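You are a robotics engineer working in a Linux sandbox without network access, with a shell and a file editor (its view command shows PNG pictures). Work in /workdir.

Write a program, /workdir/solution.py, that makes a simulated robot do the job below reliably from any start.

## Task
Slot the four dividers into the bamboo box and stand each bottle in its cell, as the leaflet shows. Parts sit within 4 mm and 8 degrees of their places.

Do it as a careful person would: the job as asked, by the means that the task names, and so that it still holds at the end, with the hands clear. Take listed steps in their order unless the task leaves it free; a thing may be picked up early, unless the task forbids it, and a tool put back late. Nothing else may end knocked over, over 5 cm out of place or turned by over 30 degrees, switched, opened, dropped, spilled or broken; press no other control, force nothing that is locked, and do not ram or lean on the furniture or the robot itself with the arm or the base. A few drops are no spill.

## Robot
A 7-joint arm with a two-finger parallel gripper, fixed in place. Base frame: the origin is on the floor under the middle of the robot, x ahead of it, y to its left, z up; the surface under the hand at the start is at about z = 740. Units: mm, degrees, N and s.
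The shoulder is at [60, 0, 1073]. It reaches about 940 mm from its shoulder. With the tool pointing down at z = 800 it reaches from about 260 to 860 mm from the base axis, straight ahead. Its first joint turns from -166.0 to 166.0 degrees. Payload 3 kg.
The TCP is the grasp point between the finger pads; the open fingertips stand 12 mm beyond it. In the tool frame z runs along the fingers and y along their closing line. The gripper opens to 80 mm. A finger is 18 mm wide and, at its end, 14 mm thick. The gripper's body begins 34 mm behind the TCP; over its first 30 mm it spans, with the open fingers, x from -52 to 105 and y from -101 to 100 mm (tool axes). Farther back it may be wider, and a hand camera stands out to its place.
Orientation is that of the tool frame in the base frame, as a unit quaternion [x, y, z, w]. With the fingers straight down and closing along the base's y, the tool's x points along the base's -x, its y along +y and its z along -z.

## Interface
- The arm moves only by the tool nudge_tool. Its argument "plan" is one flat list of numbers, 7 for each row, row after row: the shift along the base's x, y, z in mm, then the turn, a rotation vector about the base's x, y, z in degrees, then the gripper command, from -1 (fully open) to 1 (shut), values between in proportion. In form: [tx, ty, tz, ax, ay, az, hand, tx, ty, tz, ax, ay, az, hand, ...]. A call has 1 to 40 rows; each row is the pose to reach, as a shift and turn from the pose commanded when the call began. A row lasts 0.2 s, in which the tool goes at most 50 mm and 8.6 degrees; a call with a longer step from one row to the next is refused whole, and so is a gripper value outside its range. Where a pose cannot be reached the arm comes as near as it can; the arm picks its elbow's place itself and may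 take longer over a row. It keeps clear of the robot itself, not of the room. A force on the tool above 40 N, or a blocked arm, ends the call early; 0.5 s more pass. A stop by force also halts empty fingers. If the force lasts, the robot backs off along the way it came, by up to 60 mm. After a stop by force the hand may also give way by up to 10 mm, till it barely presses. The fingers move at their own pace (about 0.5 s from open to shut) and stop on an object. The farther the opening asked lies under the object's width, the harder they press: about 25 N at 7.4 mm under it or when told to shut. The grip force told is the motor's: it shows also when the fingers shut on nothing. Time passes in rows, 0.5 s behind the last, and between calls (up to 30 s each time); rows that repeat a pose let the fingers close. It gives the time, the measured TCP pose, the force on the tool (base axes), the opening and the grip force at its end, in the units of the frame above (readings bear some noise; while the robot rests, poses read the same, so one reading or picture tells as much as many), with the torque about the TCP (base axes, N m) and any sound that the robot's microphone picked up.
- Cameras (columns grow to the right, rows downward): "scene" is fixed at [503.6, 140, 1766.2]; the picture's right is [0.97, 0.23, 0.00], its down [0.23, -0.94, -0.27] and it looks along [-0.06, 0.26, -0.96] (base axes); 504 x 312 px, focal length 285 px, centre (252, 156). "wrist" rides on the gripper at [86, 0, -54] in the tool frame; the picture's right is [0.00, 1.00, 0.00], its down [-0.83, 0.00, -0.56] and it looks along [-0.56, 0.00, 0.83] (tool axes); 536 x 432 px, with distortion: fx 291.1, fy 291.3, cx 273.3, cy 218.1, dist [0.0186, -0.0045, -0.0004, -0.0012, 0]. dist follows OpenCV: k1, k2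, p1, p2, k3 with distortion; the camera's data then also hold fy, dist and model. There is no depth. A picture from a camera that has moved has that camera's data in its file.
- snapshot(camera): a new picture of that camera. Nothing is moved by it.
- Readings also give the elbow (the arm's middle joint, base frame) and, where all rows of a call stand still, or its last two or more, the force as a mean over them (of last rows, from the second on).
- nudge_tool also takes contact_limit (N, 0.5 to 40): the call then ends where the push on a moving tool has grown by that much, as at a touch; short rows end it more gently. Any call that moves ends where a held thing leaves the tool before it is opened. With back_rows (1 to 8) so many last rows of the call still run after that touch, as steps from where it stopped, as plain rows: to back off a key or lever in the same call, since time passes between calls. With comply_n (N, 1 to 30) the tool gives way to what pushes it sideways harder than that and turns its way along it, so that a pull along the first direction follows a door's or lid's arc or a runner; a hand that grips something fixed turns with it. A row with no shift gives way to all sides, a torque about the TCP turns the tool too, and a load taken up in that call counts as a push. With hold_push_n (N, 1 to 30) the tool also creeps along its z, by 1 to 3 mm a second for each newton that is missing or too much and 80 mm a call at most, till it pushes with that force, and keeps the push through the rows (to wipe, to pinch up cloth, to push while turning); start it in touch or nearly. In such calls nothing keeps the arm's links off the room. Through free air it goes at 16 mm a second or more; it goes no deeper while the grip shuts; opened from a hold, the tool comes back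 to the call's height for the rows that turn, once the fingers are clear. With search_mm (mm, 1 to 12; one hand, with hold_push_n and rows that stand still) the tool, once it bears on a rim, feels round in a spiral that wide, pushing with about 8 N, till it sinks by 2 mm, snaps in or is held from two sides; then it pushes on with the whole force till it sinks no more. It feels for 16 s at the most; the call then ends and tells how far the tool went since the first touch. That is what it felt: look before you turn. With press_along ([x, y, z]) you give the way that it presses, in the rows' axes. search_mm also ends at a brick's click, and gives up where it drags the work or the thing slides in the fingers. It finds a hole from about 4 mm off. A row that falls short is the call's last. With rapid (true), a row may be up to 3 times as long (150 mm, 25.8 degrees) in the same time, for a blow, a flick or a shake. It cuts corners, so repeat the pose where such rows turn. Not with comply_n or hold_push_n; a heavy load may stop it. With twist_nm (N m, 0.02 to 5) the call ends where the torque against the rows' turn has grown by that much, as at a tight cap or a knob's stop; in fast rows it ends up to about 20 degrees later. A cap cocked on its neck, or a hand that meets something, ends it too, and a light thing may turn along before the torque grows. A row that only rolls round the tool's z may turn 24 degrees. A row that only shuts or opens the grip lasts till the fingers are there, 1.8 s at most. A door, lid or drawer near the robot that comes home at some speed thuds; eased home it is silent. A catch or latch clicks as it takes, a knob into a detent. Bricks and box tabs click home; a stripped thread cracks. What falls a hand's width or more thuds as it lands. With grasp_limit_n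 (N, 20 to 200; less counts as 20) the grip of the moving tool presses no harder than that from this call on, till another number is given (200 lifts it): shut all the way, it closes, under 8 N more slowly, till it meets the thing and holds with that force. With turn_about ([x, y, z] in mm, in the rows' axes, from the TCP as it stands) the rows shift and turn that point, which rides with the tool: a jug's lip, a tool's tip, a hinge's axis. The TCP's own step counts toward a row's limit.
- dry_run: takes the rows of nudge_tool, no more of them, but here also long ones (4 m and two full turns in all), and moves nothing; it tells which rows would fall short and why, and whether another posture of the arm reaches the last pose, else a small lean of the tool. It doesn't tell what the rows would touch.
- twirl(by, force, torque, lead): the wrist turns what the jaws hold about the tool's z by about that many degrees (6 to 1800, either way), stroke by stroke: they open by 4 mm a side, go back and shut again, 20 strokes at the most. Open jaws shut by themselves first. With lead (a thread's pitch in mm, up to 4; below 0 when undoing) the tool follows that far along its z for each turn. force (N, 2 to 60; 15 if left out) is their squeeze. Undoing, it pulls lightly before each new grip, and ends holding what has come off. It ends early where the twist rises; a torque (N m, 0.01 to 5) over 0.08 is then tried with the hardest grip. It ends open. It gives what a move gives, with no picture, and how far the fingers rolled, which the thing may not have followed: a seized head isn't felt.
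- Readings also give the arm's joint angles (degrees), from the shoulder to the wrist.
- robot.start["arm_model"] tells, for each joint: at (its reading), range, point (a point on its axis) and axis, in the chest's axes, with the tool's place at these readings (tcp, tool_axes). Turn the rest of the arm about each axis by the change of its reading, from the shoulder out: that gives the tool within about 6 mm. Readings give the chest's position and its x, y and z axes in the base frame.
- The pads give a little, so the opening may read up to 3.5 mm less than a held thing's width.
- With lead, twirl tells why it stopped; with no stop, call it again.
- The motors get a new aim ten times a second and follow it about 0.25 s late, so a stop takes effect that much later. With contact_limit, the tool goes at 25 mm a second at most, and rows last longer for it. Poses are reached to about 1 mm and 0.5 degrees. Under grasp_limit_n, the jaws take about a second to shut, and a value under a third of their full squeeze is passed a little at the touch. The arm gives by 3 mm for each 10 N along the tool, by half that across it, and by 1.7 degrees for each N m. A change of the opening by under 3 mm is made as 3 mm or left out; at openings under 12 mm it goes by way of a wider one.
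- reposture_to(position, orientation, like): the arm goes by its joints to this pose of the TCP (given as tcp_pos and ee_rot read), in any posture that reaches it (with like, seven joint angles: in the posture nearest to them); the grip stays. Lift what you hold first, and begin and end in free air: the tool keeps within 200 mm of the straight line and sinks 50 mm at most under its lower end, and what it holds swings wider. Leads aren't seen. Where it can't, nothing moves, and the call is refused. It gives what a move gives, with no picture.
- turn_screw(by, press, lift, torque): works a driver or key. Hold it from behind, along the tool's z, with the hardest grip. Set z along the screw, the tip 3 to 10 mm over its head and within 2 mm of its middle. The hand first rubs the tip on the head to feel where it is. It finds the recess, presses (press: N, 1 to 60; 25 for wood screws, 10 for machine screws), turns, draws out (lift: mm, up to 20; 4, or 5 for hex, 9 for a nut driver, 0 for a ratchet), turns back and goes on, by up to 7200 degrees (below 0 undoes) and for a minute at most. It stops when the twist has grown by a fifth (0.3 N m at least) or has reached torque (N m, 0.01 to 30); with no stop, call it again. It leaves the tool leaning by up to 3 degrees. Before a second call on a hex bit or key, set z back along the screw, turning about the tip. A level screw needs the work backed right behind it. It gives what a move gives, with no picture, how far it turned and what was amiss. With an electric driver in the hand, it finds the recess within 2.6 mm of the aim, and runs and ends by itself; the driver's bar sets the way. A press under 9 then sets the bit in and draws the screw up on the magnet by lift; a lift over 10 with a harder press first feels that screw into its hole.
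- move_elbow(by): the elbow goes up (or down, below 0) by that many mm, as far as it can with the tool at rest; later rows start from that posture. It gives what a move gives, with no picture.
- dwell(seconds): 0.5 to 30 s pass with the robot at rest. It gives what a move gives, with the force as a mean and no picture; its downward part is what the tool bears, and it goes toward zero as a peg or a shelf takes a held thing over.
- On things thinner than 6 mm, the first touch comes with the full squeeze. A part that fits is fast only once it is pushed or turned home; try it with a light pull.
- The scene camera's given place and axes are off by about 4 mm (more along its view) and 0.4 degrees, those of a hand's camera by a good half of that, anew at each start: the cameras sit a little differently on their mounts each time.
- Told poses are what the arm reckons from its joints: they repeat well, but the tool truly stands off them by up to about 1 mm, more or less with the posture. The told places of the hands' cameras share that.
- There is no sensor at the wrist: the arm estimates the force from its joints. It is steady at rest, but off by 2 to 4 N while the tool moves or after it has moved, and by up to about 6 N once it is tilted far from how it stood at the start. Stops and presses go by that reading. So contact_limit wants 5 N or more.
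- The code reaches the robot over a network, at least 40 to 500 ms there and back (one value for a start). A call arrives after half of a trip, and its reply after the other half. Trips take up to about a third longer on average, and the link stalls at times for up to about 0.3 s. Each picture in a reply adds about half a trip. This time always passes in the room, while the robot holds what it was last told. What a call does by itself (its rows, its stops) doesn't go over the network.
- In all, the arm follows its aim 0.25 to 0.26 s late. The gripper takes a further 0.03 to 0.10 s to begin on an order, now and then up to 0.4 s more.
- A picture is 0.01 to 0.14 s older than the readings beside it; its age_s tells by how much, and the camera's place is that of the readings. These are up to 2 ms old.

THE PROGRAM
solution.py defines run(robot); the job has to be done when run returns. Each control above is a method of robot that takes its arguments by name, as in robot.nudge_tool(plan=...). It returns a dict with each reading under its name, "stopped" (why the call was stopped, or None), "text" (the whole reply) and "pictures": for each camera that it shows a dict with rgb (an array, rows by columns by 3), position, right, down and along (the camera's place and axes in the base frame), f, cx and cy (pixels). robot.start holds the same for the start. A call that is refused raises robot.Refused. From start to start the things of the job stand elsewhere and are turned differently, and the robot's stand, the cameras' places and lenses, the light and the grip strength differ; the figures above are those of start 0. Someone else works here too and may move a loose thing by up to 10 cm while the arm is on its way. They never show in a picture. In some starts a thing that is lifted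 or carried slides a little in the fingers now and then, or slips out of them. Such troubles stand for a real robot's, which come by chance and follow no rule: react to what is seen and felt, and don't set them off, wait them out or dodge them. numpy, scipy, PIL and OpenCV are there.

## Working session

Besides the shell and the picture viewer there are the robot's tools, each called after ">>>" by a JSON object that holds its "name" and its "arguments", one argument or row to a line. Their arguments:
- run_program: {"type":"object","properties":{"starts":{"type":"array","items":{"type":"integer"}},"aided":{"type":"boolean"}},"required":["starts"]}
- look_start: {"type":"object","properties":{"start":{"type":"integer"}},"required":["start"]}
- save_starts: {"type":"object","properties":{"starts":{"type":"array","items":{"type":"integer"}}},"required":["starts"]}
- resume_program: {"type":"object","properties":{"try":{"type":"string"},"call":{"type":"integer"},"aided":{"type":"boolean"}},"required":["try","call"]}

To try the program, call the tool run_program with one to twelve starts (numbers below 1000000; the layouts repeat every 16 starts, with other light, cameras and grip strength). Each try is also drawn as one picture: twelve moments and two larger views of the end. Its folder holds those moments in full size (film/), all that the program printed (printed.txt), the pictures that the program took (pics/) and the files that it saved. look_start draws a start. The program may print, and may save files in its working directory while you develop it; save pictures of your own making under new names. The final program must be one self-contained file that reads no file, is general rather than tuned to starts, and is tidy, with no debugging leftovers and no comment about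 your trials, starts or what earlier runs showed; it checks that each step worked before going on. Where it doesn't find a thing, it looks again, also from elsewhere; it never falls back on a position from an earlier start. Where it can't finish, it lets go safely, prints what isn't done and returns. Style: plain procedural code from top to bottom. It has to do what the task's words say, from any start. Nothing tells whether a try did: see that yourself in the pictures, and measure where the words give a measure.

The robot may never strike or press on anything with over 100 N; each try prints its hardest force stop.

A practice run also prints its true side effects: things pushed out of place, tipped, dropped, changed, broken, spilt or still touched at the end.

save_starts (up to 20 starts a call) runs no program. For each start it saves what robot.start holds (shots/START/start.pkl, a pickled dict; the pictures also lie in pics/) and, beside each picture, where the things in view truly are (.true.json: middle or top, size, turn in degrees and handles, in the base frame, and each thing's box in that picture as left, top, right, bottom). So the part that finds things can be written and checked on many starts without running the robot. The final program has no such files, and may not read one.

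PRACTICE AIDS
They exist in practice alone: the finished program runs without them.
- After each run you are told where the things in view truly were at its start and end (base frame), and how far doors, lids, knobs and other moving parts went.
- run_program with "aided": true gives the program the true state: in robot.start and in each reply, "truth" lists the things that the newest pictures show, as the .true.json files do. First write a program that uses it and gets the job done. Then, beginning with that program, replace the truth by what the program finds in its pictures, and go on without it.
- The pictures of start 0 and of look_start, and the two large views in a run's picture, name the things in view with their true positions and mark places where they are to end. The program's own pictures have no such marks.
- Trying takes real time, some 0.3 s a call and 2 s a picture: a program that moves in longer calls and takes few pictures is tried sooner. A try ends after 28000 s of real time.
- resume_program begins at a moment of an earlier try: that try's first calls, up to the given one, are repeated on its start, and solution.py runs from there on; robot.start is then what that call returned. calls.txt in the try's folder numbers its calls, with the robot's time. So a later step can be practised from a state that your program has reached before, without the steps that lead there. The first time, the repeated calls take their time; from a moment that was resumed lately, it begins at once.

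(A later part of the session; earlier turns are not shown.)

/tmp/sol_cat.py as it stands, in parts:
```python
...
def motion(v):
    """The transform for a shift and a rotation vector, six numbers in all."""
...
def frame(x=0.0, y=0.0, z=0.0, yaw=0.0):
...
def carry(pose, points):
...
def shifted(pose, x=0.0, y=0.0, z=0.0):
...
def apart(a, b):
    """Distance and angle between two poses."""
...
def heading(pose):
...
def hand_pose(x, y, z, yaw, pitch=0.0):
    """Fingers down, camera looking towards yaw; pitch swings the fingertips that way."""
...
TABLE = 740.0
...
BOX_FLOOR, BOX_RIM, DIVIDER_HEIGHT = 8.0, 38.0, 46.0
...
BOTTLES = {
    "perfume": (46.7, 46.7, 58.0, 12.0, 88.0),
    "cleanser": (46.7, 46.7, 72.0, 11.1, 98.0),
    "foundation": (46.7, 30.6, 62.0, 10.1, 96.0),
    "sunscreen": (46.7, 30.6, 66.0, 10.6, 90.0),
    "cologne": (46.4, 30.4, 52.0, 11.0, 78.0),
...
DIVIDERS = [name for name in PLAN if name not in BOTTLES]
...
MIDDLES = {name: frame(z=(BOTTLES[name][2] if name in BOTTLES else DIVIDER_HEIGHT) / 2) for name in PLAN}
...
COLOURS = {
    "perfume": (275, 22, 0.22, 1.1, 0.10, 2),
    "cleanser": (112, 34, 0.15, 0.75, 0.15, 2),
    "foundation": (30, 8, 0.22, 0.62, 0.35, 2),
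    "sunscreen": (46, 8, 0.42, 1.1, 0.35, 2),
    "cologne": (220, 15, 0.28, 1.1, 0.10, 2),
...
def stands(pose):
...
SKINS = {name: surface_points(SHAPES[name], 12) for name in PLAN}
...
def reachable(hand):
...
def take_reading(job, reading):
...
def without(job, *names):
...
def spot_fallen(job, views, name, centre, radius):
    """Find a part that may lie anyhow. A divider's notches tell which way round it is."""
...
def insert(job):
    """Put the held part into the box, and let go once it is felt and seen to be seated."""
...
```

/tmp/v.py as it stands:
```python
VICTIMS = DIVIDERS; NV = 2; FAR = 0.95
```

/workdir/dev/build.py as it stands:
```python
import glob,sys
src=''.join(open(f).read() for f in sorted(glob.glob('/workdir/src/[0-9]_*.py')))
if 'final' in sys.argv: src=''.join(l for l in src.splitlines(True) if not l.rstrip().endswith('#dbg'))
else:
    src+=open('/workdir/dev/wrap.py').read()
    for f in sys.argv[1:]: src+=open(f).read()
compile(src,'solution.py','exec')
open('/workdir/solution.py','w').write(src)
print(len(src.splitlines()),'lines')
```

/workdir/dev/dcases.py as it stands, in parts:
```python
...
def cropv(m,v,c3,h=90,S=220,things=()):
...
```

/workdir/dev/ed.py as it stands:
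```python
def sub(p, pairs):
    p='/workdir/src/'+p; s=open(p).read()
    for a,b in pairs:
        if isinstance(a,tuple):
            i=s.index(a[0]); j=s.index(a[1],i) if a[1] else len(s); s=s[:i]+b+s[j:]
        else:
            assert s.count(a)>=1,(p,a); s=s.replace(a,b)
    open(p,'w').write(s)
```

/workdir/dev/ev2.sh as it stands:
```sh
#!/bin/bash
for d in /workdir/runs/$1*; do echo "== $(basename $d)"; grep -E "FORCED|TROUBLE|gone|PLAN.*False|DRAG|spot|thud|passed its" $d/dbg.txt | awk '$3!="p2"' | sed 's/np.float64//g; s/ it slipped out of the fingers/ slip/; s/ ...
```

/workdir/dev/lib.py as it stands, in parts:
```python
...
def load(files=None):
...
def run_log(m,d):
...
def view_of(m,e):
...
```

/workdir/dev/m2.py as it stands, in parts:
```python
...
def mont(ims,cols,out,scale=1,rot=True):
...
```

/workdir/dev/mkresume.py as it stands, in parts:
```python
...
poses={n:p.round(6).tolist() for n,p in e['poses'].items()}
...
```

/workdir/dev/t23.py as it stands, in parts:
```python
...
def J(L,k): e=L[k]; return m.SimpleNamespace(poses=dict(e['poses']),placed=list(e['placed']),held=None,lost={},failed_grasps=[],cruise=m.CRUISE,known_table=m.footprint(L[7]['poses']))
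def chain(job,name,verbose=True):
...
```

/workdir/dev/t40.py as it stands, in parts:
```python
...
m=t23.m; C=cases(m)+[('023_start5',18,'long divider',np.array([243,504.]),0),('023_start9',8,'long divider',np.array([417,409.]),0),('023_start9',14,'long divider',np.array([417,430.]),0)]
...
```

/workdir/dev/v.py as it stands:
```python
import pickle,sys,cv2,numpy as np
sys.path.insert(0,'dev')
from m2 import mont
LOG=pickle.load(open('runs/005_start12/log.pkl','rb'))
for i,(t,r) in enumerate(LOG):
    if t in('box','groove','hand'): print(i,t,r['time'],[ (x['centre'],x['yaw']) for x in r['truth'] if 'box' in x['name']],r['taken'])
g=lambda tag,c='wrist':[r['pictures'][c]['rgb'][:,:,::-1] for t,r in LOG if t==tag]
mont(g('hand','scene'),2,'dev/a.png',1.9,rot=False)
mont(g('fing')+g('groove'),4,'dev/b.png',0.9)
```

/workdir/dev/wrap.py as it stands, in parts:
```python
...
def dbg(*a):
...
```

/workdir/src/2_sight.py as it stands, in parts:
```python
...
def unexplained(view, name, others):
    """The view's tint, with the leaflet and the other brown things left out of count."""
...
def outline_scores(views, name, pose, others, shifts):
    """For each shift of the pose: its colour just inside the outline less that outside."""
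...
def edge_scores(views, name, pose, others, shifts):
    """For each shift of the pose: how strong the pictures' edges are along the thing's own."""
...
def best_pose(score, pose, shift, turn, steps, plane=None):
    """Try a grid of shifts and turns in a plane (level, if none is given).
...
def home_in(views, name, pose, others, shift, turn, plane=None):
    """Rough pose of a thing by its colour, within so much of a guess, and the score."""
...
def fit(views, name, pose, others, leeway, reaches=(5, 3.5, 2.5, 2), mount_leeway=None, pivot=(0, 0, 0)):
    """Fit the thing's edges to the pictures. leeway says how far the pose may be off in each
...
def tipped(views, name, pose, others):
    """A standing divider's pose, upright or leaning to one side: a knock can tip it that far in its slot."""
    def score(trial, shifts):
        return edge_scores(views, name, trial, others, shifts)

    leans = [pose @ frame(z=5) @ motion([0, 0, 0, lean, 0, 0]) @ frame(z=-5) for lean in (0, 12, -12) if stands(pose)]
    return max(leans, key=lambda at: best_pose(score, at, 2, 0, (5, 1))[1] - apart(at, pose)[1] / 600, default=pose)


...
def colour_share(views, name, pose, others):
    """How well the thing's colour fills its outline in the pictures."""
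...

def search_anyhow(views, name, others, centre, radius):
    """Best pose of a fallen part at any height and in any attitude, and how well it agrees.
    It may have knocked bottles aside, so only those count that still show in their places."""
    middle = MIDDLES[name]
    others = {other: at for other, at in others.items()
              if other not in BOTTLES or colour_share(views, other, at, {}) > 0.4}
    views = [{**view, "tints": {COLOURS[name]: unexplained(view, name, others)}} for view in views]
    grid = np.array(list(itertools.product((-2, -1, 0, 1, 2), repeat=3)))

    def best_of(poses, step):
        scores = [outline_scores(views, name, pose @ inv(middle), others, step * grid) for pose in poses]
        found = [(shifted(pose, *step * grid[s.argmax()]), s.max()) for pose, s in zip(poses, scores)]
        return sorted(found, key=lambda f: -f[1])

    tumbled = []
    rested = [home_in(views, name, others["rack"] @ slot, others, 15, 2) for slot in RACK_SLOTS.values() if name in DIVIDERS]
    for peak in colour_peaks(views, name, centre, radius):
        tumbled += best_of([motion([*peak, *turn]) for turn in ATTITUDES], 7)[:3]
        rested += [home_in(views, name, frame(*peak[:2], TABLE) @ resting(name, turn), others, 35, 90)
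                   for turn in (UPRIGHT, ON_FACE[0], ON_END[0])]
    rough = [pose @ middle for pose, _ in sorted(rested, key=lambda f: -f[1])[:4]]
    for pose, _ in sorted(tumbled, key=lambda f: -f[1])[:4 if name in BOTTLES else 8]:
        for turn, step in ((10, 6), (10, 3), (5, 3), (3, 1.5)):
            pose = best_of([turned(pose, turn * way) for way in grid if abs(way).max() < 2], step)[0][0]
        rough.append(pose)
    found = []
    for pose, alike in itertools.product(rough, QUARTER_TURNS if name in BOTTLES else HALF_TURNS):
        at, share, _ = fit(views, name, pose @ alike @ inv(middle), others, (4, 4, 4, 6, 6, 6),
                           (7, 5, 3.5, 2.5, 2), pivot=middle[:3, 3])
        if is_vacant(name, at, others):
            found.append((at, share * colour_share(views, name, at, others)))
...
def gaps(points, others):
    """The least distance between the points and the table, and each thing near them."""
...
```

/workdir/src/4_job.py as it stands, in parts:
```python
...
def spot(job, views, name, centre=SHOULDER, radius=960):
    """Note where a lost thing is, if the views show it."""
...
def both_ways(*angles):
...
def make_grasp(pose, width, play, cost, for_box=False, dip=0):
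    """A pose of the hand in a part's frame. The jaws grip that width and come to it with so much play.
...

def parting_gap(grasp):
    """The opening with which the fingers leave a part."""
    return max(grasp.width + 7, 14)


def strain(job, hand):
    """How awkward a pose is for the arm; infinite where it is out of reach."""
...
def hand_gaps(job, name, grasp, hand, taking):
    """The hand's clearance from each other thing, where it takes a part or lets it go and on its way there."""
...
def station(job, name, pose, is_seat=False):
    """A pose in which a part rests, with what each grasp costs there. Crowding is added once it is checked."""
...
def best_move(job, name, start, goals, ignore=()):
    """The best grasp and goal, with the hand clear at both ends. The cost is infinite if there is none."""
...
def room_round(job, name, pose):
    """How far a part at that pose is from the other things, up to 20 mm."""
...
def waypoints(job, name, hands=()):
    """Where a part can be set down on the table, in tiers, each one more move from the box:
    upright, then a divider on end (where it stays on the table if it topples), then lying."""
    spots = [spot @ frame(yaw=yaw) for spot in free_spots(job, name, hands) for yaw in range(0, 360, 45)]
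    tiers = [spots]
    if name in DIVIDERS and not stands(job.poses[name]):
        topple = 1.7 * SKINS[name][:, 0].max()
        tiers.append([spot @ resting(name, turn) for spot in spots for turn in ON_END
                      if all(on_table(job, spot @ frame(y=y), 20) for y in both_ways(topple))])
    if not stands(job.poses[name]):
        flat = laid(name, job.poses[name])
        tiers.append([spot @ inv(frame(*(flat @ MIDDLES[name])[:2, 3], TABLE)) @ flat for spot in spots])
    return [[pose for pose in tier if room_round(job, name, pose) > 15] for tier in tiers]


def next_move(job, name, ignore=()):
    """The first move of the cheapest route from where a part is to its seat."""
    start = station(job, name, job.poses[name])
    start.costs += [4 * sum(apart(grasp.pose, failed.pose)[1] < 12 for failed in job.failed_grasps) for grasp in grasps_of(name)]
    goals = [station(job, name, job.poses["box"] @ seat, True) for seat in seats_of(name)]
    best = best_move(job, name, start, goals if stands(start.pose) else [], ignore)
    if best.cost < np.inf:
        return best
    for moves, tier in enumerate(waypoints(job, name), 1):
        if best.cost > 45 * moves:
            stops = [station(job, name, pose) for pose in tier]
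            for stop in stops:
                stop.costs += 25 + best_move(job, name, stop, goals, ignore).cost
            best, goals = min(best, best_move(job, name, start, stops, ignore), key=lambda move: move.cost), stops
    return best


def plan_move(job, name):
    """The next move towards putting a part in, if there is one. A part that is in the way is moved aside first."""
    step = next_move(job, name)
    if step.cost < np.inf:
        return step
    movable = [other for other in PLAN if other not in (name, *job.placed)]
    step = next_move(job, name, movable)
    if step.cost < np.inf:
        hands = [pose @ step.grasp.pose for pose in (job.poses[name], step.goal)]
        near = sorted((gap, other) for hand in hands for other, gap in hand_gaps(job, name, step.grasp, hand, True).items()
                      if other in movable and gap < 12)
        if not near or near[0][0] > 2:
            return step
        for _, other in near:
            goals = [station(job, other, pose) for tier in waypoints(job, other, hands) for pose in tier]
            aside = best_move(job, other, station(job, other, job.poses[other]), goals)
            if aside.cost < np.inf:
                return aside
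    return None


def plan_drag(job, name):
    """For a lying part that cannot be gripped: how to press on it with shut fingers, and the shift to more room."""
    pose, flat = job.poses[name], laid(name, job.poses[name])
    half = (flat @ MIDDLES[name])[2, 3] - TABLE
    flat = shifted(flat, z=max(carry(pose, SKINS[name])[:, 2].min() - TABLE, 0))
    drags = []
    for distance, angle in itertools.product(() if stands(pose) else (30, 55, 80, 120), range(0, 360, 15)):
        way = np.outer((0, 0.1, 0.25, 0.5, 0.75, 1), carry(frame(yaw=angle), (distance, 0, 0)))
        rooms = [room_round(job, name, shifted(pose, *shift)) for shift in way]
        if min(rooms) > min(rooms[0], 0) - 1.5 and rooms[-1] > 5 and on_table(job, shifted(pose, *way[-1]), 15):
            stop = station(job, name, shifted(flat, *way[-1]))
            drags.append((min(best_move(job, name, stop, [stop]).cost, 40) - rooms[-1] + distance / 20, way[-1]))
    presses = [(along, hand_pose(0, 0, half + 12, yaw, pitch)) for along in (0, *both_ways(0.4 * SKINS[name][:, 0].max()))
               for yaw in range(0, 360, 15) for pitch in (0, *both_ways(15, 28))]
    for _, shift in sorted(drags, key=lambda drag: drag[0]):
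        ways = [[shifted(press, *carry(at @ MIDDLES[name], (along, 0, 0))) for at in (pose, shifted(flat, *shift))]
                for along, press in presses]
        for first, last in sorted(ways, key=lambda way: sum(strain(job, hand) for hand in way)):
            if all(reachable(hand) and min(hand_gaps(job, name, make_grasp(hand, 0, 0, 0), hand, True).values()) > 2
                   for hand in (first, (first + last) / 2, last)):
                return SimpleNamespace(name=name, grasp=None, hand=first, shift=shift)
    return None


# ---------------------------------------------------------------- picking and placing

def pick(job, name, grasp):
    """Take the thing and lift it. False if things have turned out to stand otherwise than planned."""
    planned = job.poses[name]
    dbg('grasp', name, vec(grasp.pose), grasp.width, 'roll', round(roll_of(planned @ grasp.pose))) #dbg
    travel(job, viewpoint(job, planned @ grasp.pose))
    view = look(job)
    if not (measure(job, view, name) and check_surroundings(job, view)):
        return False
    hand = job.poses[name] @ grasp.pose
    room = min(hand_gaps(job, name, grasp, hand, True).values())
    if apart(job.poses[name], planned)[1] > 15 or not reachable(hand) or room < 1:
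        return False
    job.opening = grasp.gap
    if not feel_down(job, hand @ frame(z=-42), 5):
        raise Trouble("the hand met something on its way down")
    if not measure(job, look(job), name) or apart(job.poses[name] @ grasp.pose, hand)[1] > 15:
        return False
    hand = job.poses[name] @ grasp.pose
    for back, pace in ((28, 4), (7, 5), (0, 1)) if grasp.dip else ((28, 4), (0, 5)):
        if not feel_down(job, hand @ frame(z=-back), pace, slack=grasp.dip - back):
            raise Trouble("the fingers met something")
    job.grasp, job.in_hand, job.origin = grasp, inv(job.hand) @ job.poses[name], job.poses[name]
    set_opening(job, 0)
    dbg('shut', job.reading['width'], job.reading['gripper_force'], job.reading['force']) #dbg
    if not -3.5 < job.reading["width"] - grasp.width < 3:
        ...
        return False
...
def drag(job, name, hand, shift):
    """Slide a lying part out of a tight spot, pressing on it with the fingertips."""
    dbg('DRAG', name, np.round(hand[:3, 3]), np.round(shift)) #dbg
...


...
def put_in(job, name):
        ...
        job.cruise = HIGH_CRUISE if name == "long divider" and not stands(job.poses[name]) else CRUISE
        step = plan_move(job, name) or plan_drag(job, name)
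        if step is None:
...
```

```bash
cd /workdir/dev; export OMP_NUM_THREADS=1; cat > t47.py <<'E'
from t40 import *
vac=m.is_vacant
def dbgone(i):
    r,k,name,c,j=C[i]; L=run_log(m,r); V=[view_of(m,L[q]) for q in (k,k+1)]; o=[]
    job=t23.J(L,k+1); job.poses.pop(name,None); job.placed=[n for n in job.placed if n!=name]; job.lost={name:m.frame(*c,900)}
    T=[x for n,x in L[k+1]['truth'].items() if 'div' in n]; R=[]
    def spy(name,at,oth):
        ok=vac(name,at,oth); sh=m.fit(V,name,at,oth,m.LOOSE,(2,))[1]; c=m.colour_share(V,name,at,oth)
        U=[{**v,'tints':{m.COLOURS[name]:m.unexplained(v,name,oth)}} for v in V]; u=m.colour_share(U,name,at,oth)
        R.append((sh*u,sh,u,c,ok,at,min(m.gaps(m.carry(at,m.SKINS[name]),oth).items(),key=lambda x:x[1]))); return ok
    m.is_vacant=spy; m.spot_fallen(job,V,name,c,280)
    o.append(str([(t['centre'],t['tilt']) for t in T])+str([round(np.degrees(np.arcsin(p[2,1]))) for n,p in job.poses.items() if n in m.DIVIDERS]))
    R.sort(key=lambda r:-r[0]); seen=[]
    for r_ in R:
        mid=m.carry(r_[5],(0,0,23))
        if any(np.linalg.norm(mid-s)<3 for s in seen): continue
        seen.append(mid); o.append('  q %.2f share %.2f u %.2f col %.2f vac %s'%r_[:5]+f' {mid.round()} {r_[5][2,:3].round(2)} {r_[6][0]} {r_[6][1]:.0f}')
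        if len(seen)>=4: break
    return '\n'.join(o)
with Pool(2) as P:
    for r in P.imap(dbgone,[int(a) for a in sys.argv[1:]],1): print(r)
E
python3 t47.py 28 29 30
```

```text
[([385.0, 341.0, 771.0], 0), ([427.0, 338.0, 771.0], 0), ([220.0, 440.0, 763.0], 0), ([168.0, 578.0, 771.0], 12)][0, 12, 0]
  q 0.39 share 0.58 u 0.68 col 0.59 vac False [216. 552. 763.] [ 0.29 -0.47 -0.83] table -11
  q 0.39 share 0.71 u 0.55 col 0.61 vac False [199. 580. 741.] [0.84 0.49 0.23] table -46
  q 0.36 share 0.55 u 0.66 col 0.62 vac True [306. 343. 834.] [ 0.96 -0.25  0.14] long divider -2
  q 0.36 share 0.61 u 0.59 col 0.45 vac False [218. 552. 755.] [-0.4  -0.44  0.8 ] table -24
[([50.0, 525.0, 771.0], 0), ([14.0, 778.0, 771.0], 0), ([-16.0, 747.0, 771.0], 12), ([-42.0, 721.0, 771.0], 0)][0, 12, 0]
  q 0.37 share 0.58 u 0.63 col 0.57 vac False [ 13. 735. 763.] [ 0.4  -0.43 -0.81] table -16
  q 0.34 share 0.58 u 0.59 col 0.50 vac False [ 14. 732. 776.] [-0.63  0.44  0.64] table -10
  q 0.27 share 0.60 u 0.46 col 0.41 vac False [ -3. 768. 753.] [-0.72  0.35  0.6 ] table -37
  q 0.27 share 0.59 u 0.46 col 0.47 vac True [ 13. 734. 771.] [0.35 0.45 0.82] table -6
[([207.0, 747.0, 766.0], 41), ([189.0, 740.0, 771.0], 12), ([163.0, 714.0, 771.0], 0), ([134.0, 686.0, 771.0], 0)][12, 0, 0]
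  q 0.29 share 0.53 u 0.55 col 0.56 vac True [203. 743. 765.] [-0.01 -0.83  0.55] short divider 1 -2
  q 0.28 share 0.57 u 0.50 col 0.50 vac False [216. 745. 738.] [ 0.03 -0.31 -0.95] table -28
  q 0.28 share 0.57 u 0.49 col 0.48 vac False [238. 707. 746.] [ 0.08 -0.93 -0.35] table -12
  q 0.27 share 0.57 u 0.47 col 0.50 vac True [202. 743. 747.] [-0.05 -0.99 -0.09] rack -4
```

```bash
cd /workdir/dev; export OMP_NUM_THREADS=1; cat > t48.py <<'E'
from t40 import *
TR={28:(214,548,769,-46),29:(15,732,769,-46),30:(207,747,766,-45)}
def f(i):
    r,k,name,c,j=C[i]; L=run_log(m,r); V=[view_of(m,L[q]) for q in (k,k+1)]; o=[]
    job=t23.J(L,k+1); job.poses.pop(name,None)
    for n in m.DIVIDERS:
        if n in job.poses and n not in job.placed: job.poses[n]=m.tipped(V,n,job.poses[n],m.without(job,n))
    oth=job.poses; U=[{**v,'tints':{m.COLOURS[name]:m.unexplained(v,name,oth)}} for v in V]; R=[]
    for roll in range(-60,61,10):
        for flip in m.HALF_TURNS:
            p=m.frame(*TR[i])@m.motion([0,0,0,roll,0,0])@flip@m.frame(z=-23)
            p,sh,_=m.fit(U,name,p,oth,(2,2,2,4,4,2),(5,3.5,2.5,2),pivot=(0,0,23))
            R.append((sh*m.colour_share(U,name,p,oth),sh,m.colour_share(V,name,p,oth),m.edge_scores(V,name,p,oth,np.zeros((1,3)))[0],p))
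    R.sort(key=lambda r:-r[0]); p=R[0][4]
    return '\n'.join('%d q %.2f sh %.2f col %.2f edge %.2f'%(i,*r[:4])+f' {m.carry(r[4],(0,0,23)).round()} {r[4][2,:3].round(2)}' for r in R[:3]),[cropv(m,v,TR[i][:3],90,330,[(name,p,oth)]) for v in V]
with Pool(2) as P: X=P.map(f,TR)
print('\n'.join(x[0] for x in X)); mont([i for x in X for i in x[1]],3,'a.png',1,False)
E
python3 t48.py
```

```text
28 q 0.57 sh 0.92 col 0.62 edge 0.79 [215. 549. 770.] [0.01 0.47 0.88]
28 q 0.52 sh 0.82 col 0.64 edge 0.76 [214. 548. 770.] [-0.01 -0.46  0.89]
28 q 0.52 sh 0.85 col 0.59 edge 0.79 [215. 549. 770.] [0.   0.48 0.88]
29 q 0.50 sh 0.81 col 0.61 edge 0.72 [ 14. 730. 772.] [ 0.04  0.44 -0.9 ]
29 q 0.50 sh 0.84 col 0.60 edge 0.72 [ 14. 730. 772.] [ 0.04  0.43 -0.9 ]
29 q 0.48 sh 0.84 col 0.54 edge 0.75 [ 15. 731. 771.] [ 0.   -0.43  0.9 ]
30 q 0.67 sh 0.85 col 0.76 edge 0.78 [207. 746. 768.] [0.01 0.65 0.76]
30 q 0.61 sh 0.78 col 0.75 edge 0.79 [206. 746. 768.] [-0.    0.65  0.76]
30 q 0.57 sh 0.71 col 0.74 edge 0.73 [207. 746. 767.] [-0.01 -0.66  0.75]
```

View /workdir/dev/a.png

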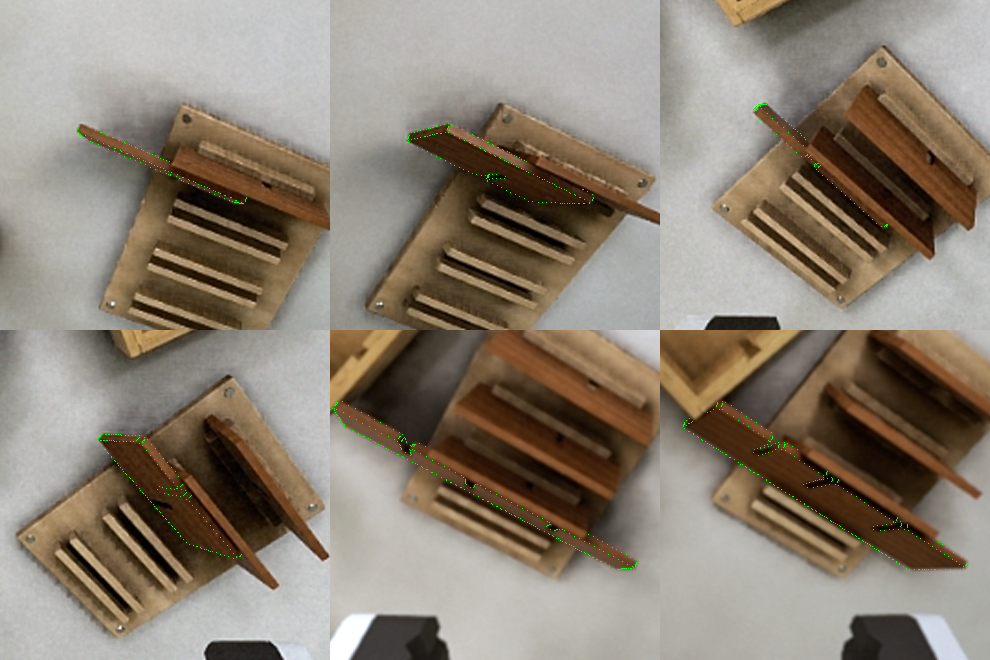

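```bash
cd /workdir/dev; export OMP_NUM_THREADS=1; cat > /tmp/e.py <<'E'
import sys; sys.path.insert(0,'/workdir/dev')
from ed import sub
sub('2_sight.py',[
("def search_anyhow(",'''def leaning_in_rack(views, name, rack):
    """Rough poses of a divider that stands or leans anywhere on the rack, along its slots, with their scores."""
    def score(trial, shifts):
        return outline_scores(views, name, trial, {}, shifts)

    coarse = [best_pose(score, rack @ motion([0, 0, 8, lean, 0, 0]), 90, 0, (61, 1))[0] for lean in range(-60, 61, 15)]
    return [home_in(views, name, pose, {}, 6, 4) for pose in coarse]


def search_anyhow('''),
(("    tumbled = []\n","    for peak in colour_peaks"),'''    def leading(found, count):
        return [pose for pose, _ in sorted(found, key=lambda f: -f[1])[:count]]

    tumbled, rested = [], []
'''),
("""    rough = [pose @ middle for pose, _ in sorted(rested, key=lambda f: -f[1])[:4]]
    for pose, _ in sorted(tumbled, key=lambda f: -f[1])[:4 if name in BOTTLES else 8]:
""","""    leaning = leaning_in_rack(views, name, others["rack"]) if name in DIVIDERS else []
    rough = [pose @ middle for pose in leading(rested, 4) + leading(leaning, 4)]
    for pose in leading(tumbled, 4 if name in BOTTLES else 8):
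"""),
])
E
python3 /tmp/e.py; time python3 t40.py
```

```text
0 l d=2 up [-0.2  0.   1. ]   loc=3
1 s d=4 up [ 0. -1.  0.] [12, 0]  shc=157|shc=116|shc=55|shc=1
2 s d=50 up [ 0.2  0.  -1. ] [12]  shc=104|shc=54|shc=1
3 s d=1 up [0. 0. 1.]   shc=4
4 s d=1 up [0. 0. 1.]   shc=1
5 s d=19 up [0. 1. 0.] [-12]  shc=124|shc=55|shc=1
6 s d=2 up [ 0.  0. -1.]   shc=129|shc=55|shc=1
7 s d=1 up [ 0. -1.  0.]   dr|suc=0|shc=121|shc=55|shc=1
8 l d=1 up [0. 1. 0.]   loc=163|loc=117|loc=55|loc=0
9 s d=1 up [0. 0. 1.]   shc=1
10 s d=2 up [-0.3 -0.9 -0.1]   shc=106|shc=56|shc=1
11 s d=2 up [-0.3 -0.9 -0.1]   shc=105|shc=56|shc=1
12 s d=1 up [0. 0. 1.]   shc=2
13 l d=1 up [0. 0. 1.]   loc=1
14 l d=1 up [ 0.  -0.2  1. ]   loc=19
15 s d=1 up [0. 0. 1.]   shc=1
16 s d=2 up [0. 0. 1.]   shc=2
17 s d=1 up [ 0. -1.  0.]   shc=122|shc=62|shc=1
18 s d=0 up [0. 0. 1.]   shc=1
19 l d=1 up [0.  0.9 0.5] [12, 0, 0]  dr|coc=0|coc=0|dr|loc=175|loc=111|loc=51|loc=1
20 s d=1 up [0.1 1.  0. ]   shc=118|shc=55|shc=1
21 s d=2 up [ 0.   1.  -0.1]   shc=123|shc=53|shc=1
22 s d=2 up [0. 0. 1.]   shc=4
23 l d=0 up [ 0.  -1.   0.2] [0, 12, 0]  dr|loc=127|loc=54|loc=0
24 s d=21 up [0. 0. 1.]  False FA
25 l d=1 up [0. 0. 1.]   loc=0
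26 l d=1 up [0. 1. 0.]   loc=116|loc=56|loc=0
27 l d=1 up [0. 1. 0.]   loc=116|loc=56|loc=0
28 s d=55 up [0.  0.5 0.9] [12]  shc=17
29 s d=35 up [-0.1  0.4  0.9] [12, 0]  shc=40|shc=1
30 l d=2 up [0.  0.7 0.8] [12, 0, 0] False FA
31 s d=1 up [-0.3  0.9  0. ] [12, 0]  shc=160|shc=117|shc=52|shc=1
real	8m4.727s
user	15m29.732s
sys	0m6.910s
```

```bash
cd /workdir/dev; export OMP_NUM_THREADS=1; cat > /tmp/e.py <<'E'
import sys; sys.path.insert(0,'/workdir/dev')
from ed import sub
sub('4_job.py',[
("() if stands(pose) else (30","() if pose[2, 2] > 0.9 else (30"),
("""    presses = [(along, hand_pose(0, 0, half + 12, yaw, pitch)) for along in (0, *both_ways(0.4 * SKINS[name][:, 0].max()))
""","""    presses = [(along * SKINS[name][:, 0].max(), hand_pose(0, 0, half + 12, yaw, pitch)) for along in (0, *both_ways(0.4, 0.7))
"""),
])
E
python3 /tmp/e.py; cat > t49.py <<'E'
from t40 import *
def f(i):
    r,k,name,c,j=C[i]; L=run_log(m,r); V=[view_of(m,L[q]) for q in (k,k+1)]
    job=t23.J(L,k+1); job.poses.pop(name,None); job.placed=[n for n in job.placed if n!=name]; job.lost={name:m.frame(*c,900)}
    m.spot(job,V,name,c,280); p=job.poses[name]; pickle.dump((name,vars(job)),open(f'/tmp/job{i}.pkl','wb'))
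    ims=[cropv(m,v,m.carry(p,(0,0,23)),90,330,[(name,p,m.without(job,name))]) for v in V]
    return f'{i} {r} {k} {name} {job.placed} '+'\n'.join(t23.chain(job,name)[1]),ims
with Pool(2) as P: X=P.map(f,[int(a) for a in sys.argv[1:]])
print('\n'.join(x[0] for x in X)); mont([i for x in X for i in x[1]],4,'a.png',1,False)
E
python3 t49.py 24 30
```

```text
24 019_start23 15 short divider 1 ['long divider']     FAIL none t=6
30 027_start10 8 long divider []     drag [ 0. 80.  0.] lean 28 t=5
    FAIL none t=9
```

View /workdir/dev/a.png

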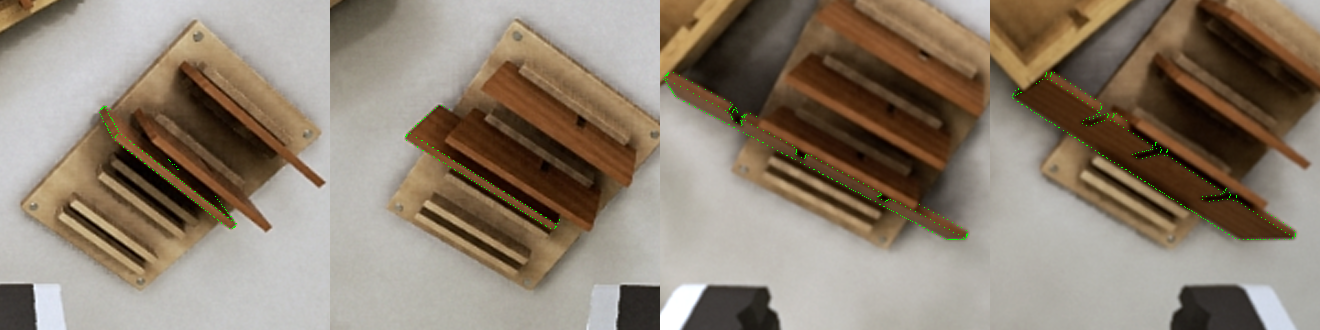

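```bash
cd /workdir/dev; export OMP_NUM_THREADS=1; cat > /tmp/e.py <<'E'
import sys; sys.path.insert(0,'/workdir/dev')
from ed import sub
sub('4_job.py',[
("() if pose[2, 2] > 0.9 else (30","() if stands(pose) else (30"),
("""    presses = [(along * SKINS[name][:, 0].max(), hand_pose(0, 0, half + 12, yaw, pitch)) for along in (0, *both_ways(0.4, 0.7))
""","""    presses = [(along * SKINS[name][:, 0].max(), hand_pose(0, 0, half + 12, yaw, pitch)) for along in (0, *both_ways(0.4))
"""),
("def plan_move(",'''def plan_aside(job, name, hands):
    """A move that sets a part down out of the hands' way, if there is one."""
    goals = [station(job, name, pose) for tier in waypoints(job, name, hands) for pose in tier]
    step = best_move(job, name, station(job, name, job.poses[name]), goals)
    return step if step.cost < np.inf else None


def plan_move('''),
(("""        for _, other in near:
""","def plan_drag("),'''        return next(filter(None, (plan_aside(job, other, hands) for _, other in near)), None)
    return None


def awkwardness(job, name, pose):
    """What the best grasp would cost for a part at that pose."""
    stop = station(job, name, pose)
    return best_move(job, name, stop, [stop]).cost


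def best_press(job, name, ways, shift):
    """The easiest of these ways, each a first and a last pose of the shut fingertips, that is clear."""
    for first, last in sorted(ways, key=lambda way: sum(strain(job, hand) for hand in way)):
        if all(reachable(hand) and min(hand_gaps(job, name, make_grasp(hand, 0, 0, 0), hand, True).values()) > 2
               for hand in (first, (first + last) / 2, last)):
            return SimpleNamespace(name=name, grasp=None, hand=first, shift=shift)
    return None


'''),
("""            stop = station(job, name, shifted(flat, *way[-1]))
            drags.append((min(best_move(job, name, stop, [stop]).cost, 40) - rooms""","""            drags.append((min(awkwardness(job, name, shifted(flat, *way[-1])), 40) - rooms"""),
(("""        for first, last in sorted(ways, key=lambda way: sum(strain(job, hand) for hand in way)):
            if all""","# ---------------------------------------------------------------- picking"),'''        if step := best_press(job, name, ways, shift):
            return step
    return None


def plan_slide(job, name):
    """For a standing divider that cannot be gripped: how to press on its top edge, and the shift that bares an end."""
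    pose = job.poses[name]
    shifts = [along * pose[:3, 0] for along in both_ways(45) if pose[2, 2] > 0.95 and abs(pose[2, 0]) < 0.05
              and room_round(job, name, pose @ frame(along)) > min(room_round(job, name, pose), 0) - 3]
    for shift, side in itertools.product(sorted(shifts, key=lambda s: awkwardness(job, name, shifted(pose, *s))),
                                         (0, *both_ways(6, 9))):
        top = carry(pose, (0, side, DIVIDER_HEIGHT + 12))
        ways = [[hand_pose(*point, heading(pose) + yaw, pitch) for point in (top, top + shift)]
                for yaw in (90, 270) for pitch in (0, *both_ways(12))]
        if step := best_press(job, name, ways, shift):
            return step
    return None


def plan_parting(job, name):
    """For a part that is caught against a divider: take that one away, or slide one of the two along."""
    room = gaps(carry(job.poses[name], SKINS[name]), without(job, name, *job.placed))
    for other in DIVIDERS:
        if room.get(other, np.inf) < 22:
            if step := plan_aside(job, other, [job.poses[name]]) or plan_slide(job, other) or plan_slide(job, name):
                return step
    return None


'''),
("plan_move(job, name) or plan_drag(job, name)","plan_move(job, name) or plan_drag(job, name) or plan_parting(job, name)"),
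('"""Slide a lying part out','"""Slide a part out'),
])
E
python3 /tmp/e.py; cat > t50.py <<'E'
from lib import *
m=load()
def chain(job,name):
    out=[]
    for i in range(8):
        t=time.time(); s=m.plan_move(job,name) or m.plan_drag(job,name) or m.plan_parting(job,name)
        if s is None: return out+['FAIL']
        if s.grasp is None: out.append(f'slide {s.name[-1]} {s.shift.round()}'); job.poses[s.name]=m.shifted(job.poses[s.name],*s.shift); continue
        out.append(f'{s.name[-1]} c={s.cost:.0f} x={s.grasp.pose[0,3]:.0f} gap={s.grasp.gap} t={time.time()-t:.0f}'); job.poses[s.name]=s.goal
        if s.is_last: return out
    return out
for i in (24,30):
    name,j=pickle.load(open(f'/tmp/job{i}.pkl','rb')); print(i,chain(m.SimpleNamespace(**j),name))
for lean,y,tip in ((0,0,0),(15,-3,0),(25,-3,12),(35,3,12),(42,8,12)):
    name,j=pickle.load(open(f'/tmp/job24.pkl','rb')); job=m.SimpleNamespace(**j); R=job.poses['rack']
    job.poses['short divider 2']=R@m.frame(0,-20,13)@m.motion([0,0,-5,tip,0,0]); job.poses[name]=R@m.motion([3,y,8,lean,0,0])
    print(lean,round(m.gaps(m.carry(job.poses[name],m.SKINS[name]),m.without(job,name))['short divider 2']),chain(job,name))
E
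python3 t50.py
```

```text
24 ['slide 2 [ 32. -32.   0.]', '1 c=33 x=-40 gap=19 t=4', '1 c=1 x=-25 gap=23 t=0']
30 ['slide 1 [ 32. -32.   0.]', 'slide 1 [-32.  32.  -0.]', 'slide 1 [ 32. -32.   0.]', 'slide 1 [-32.  32.  -0.]', 'slide 1 [ 32. -32.   0.]', 'slide 1 [-32.  32.  -0.]', 'slide 1 [ 32. -32.   0.]', 'slide 1 [-32.  32.  -0.]']
0 15 ['slide 2 [ 32. -32.   0.]', '1 c=6 x=-25 gap=23 t=0']
15 0 ['3 c=0 x=-25 gap=23 t=6', 'slide 2 [ 32. -32.   0.]', '1 c=5 x=-25 gap=23 t=0']
25 1 ['3 c=8 x=-25 gap=13 t=5', 'slide 2 [-32.  32.  -0.]', '1 c=11 x=25 gap=23 t=0']
35 0 ['slide 2 [-32.  32.  -0.]', '2 c=3 x=-25 gap=23 t=6', 'FAIL']
42 0 ['slide 2 [-32.  32.  -0.]', '2 c=3 x=-25 gap=23 t=6', 'FAIL']
```

```bash
cd /workdir/dev; export OMP_NUM_THREADS=1; cat > /tmp/e.py <<'E'
import sys; sys.path.insert(0,'/workdir/dev')
from ed import sub
sub('4_job.py',[
("def parting_gap(",'''def as_taken(job, name):
    """A part's pose once the fingers have shut on it. A divider that leans too far for the hand
    to lean with it is taken by its upper edge, which the fingers then turn more upright."""
    pose = job.poses[name]
    lean = np.degrees(np.arcsin(0.999 * pose[2, 1]))
    if name in BOTTLES or not 27 < abs(lean) < 52 or abs(pose[2, 0]) > 0.3:
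        return pose
    up = np.sign(pose[2, 2])
    edge = MIDDLES[name] @ frame(z=16 * up)
    righted = pose @ edge @ motion([0, 0, 0, up * (15 * np.sign(lean) - lean), 0, 0]) @ inv(edge)
    return shifted(righted, z=39 * (abs(righted[2, 2]) - abs(pose[2, 2])))


def parting_gap('''),
("    start = station(job, name, job.poses[name])\n","    start = station(job, name, as_taken(job, name))\n"),
("station(job, name, job.poses[name]), goals)","station(job, name, as_taken(job, name)), goals)"),
("for pose in (job.poses[name], step.goal)]","for pose in (as_taken(job, name), step.goal)]"),
("    planned = job.poses[name]\n","    planned = as_taken(job, name)\n"),
(("    hand = job.poses[name] @ grasp.pose\n    room","    job.opening = grasp.gap"),'''    hand = as_taken(job, name) @ grasp.pose
    room = min(hand_gaps(job, name, grasp, hand, True).values())
    if apart(planned @ grasp.pose, hand)[1] > 15 or not reachable(hand) or room < 1:
        return False
'''),
("apart(job.poses[name] @ grasp.pose, hand)[1] > 15:\n        return False\n    hand = job.poses[name] @ grasp.pose\n","apart(as_taken(job, name) @ grasp.pose, hand)[1] > 15:\n        return False\n    job.origin = as_taken(job, name)\n    hand = job.origin @ grasp.pose\n"),
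("    job.grasp, job.in_hand, job.origin = grasp, inv(job.hand) @ job.poses[name], job.poses[name]\n","    job.grasp, job.in_hand = grasp, inv(job.hand) @ job.origin\n"),
("    if name in DIVIDERS and not stands(job.poses[name]):\n        topple","    upright = stands(as_taken(job, name))\n    if name in DIVIDERS and not upright:\n        topple"),
("    if not stands(job.poses[name]):\n        flat","    if not upright:\n        flat"),
])
sub('2_sight.py',[("for lean in (0, 12, -12) if stands(pose)]","for lean in (0, 12, -12) if pose[2, 2] > 0.95]")])
E
python3 /tmp/e.py; python3 t50.py; python3 mkresume.py 027_start10 8; grep -n "^2[6-9] \|^30 " ../runs/027_start10/calls.txt; cat > straight_tail.py <<'E'

# a drop from the top of the first rise, the fingers opening only a little
_nudge = nudge
DROPPED = []
def nudge(job, rows, **options):
    if job.held in VICTIMS and job.held not in DROPPED and job.hand[2, 3] > TABLE + 150:
        DROPPED.append(job.held)
        take_reading(job, job.robot.nudge_tool(plan=[0.] * 6 + [1 - (job.held_width + 9) / 40]))
        dbg('FORCED DROP', job.held, job.hand[:3, 3], job.reading['width'])
        _nudge(job, [np.zeros(6)])
        if job.held: _nudge(job, [np.zeros(6)])
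    _nudge(job, rows, **options)
E
cat >> /tmp/resume_tail.py <<'E'
STAGES = STAGES[:2]
E
cd ..; python3 dev/build.py /tmp/resume_tail.py
```

```text
24 ['slide 2 [ 32. -32.   0.]', '1 c=33 x=-40 gap=19 t=4', '1 c=1 x=-25 gap=23 t=0']
30 ['r c=39 x=-89 gap=19 t=2', 'r c=1 x=-23 gap=23 t=0']
0 15 ['slide 2 [ 32. -32.   0.]', '1 c=6 x=-25 gap=23 t=0']
15 0 ['3 c=0 x=-25 gap=23 t=7', 'slide 2 [ 32. -32.   0.]', '1 c=5 x=-25 gap=23 t=0']
25 1 ['3 c=8 x=-25 gap=13 t=5', 'slide 2 [-32.  32.  -0.]', '1 c=11 x=25 gap=23 t=0']
35 0 ['3 c=8 x=-25 gap=13 t=6', 'slide 2 [-32.  32.  -0.]', '1 c=8 x=25 gap=23 t=0']
42 0 ['3 c=8 x=-25 gap=13 t=6', 'slide 2 [-32.  32.  -0.]', '1 c=8 x=25 gap=23 t=0']
call 31 lost {'long divider': array([219., 771., 748.])} placed 0
26:26 66.5 s nudge_tool
27:27 67.7 s nudge_tool
28:28 68.6 s nudge_tool
29:29 69.7 s move_elbow
30:30 72.6 s nudge_tool
1729 lines
```

>>> {"name": "resume_program", "arguments": {
  "try": "027_start10",
  "call": 29,
  "aided": true
}}

```text
start 10: the program ran to its end; ended at 412 s after 170 calls; force stops 0; side effects: none; picture: runs/028_start10/film.png
truly, at the start (base frame, mm): bamboo box middle [286.0, 556.0, 759.0], turned 121.0 degrees; long divider middle [219.0, 771.0, 771.0], turned -45.0 degrees; short divider middle [191.0, 742.0, 771.0], turned -45.0 degrees; short divider middle [163.0, 714.0, 771.0], turned -45.0 degrees; short divider middle [134.0, 686.0, 771.0], turned -45.0 degrees; perfume bottle middle [764.0, 498.0, 784.0], turned 33.0 degrees; cleanser bottle middle [463.0, 401.0, 789.0], turned 19.0 degrees; foundation bottle middle [523.0, 245.0, 788.0], turned 136.0 degrees; sunscreen bottle middle [355.0, 657.0, 785.0], turned 141.0 degrees; cologne bottle middle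 [576.0, 144.0, 779.0], turned 3.0 degrees; hair oil bottle middle [654.0, 359.0, 782.0], turned -61.0 degrees; nail polish bottle middle [477.0, 593.0, 780.0], turned 101.0 degrees; nail polish bottle middle [629.0, 226.0, 780.0], turned 45.0 degrees
truly, at the end (base frame, mm): bamboo box middle [289.0, 553.0, 759.0], turned 121.0 degrees; long divider middle [296.0, 557.0, 771.0], turned 121.0 degrees; short divider middle [309.0, 518.0, 771.0], turned -149.0 degrees; short divider middle [281.0, 567.0, 771.0], turned -149.0 degrees; short divider middle [260.0, 602.0, 771.0], turned -149.0 degrees; perfume bottle middle [764.0, 498.0, 784.0], turned 33.0 degrees; cleanser bottle middle [463.0, 401.0, 789.0], turned 19.0 degrees; foundation bottle middle [523.0, 245.0, 788.0], turned 136.0 degrees; sunscreen bottle middle [355.0, 657.0, 785.0], turned 141.0 degrees; cologne bottle middle [576.0, 144.0, 779.0], turned 3.0 degrees; hair oil bottle middle [654.0, 359.0, 782.0], turned -61.0 degrees; nail polish bottle middle [477.0, 593.0, 780.0], turned 101.0 degrees; nail polish bottle middle [629.0, 226.0, 780.0], turned 45.0 degrees
Not done: perfume, cleanser, foundation, sunscreen, cologne, hair oil, red polish, pink polish
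cpu 42, time 412, calls 167, pictures 40
```

```bash
cd /workdir; dev/ev2.sh 028 | cut -c1-120; grep -E "held long" runs/028_start10/dbg.txt | cut -c1-150 | head -2; printf "VICTIMS = DIVIDERS[:3]\nSTAGES = STAGES[:2]\n" > /tmp/v.py; python3 dev/build.py dev/straight_tail.py /tmp/v.py; rm -rf dev/src_v5; cp -r src dev/src_v5
```

```text
== 028_start10
c5 p1 spot long 0.59 TRUE d=[ 0.6 -0.7 1.5] t=41/40.6
c5 p1 PLAN long cost 40 [0, 0.7 0.8] [0,0,1.] [420,300,740.] w 5 [[41, 683, 12, 34], [9, 354, 19, 105]]
c58 p13 PLAN short 2 cost 7 [0,0,1.] [0,0,1.] [500,500,740.] w 5 [[0, 654, 49, 6], [0, 603, 40, 5]]
130 c20 p4 held long divider 0.93 change [-0.2  -0.27 -6.18  0.21 -9.09  0.12] TRUE d=[0.7 0.5 0.6] yaw=-0.2 tilt=9/9.0
177 c39 p7 held long divider 0.9 change [ 0.21 -0.12  0.81  0.28 -0.32 -0.41] TRUE d=[-0.2  0.3  1.3] yaw=0.1 tilt=0/0.5
1726 lines
```

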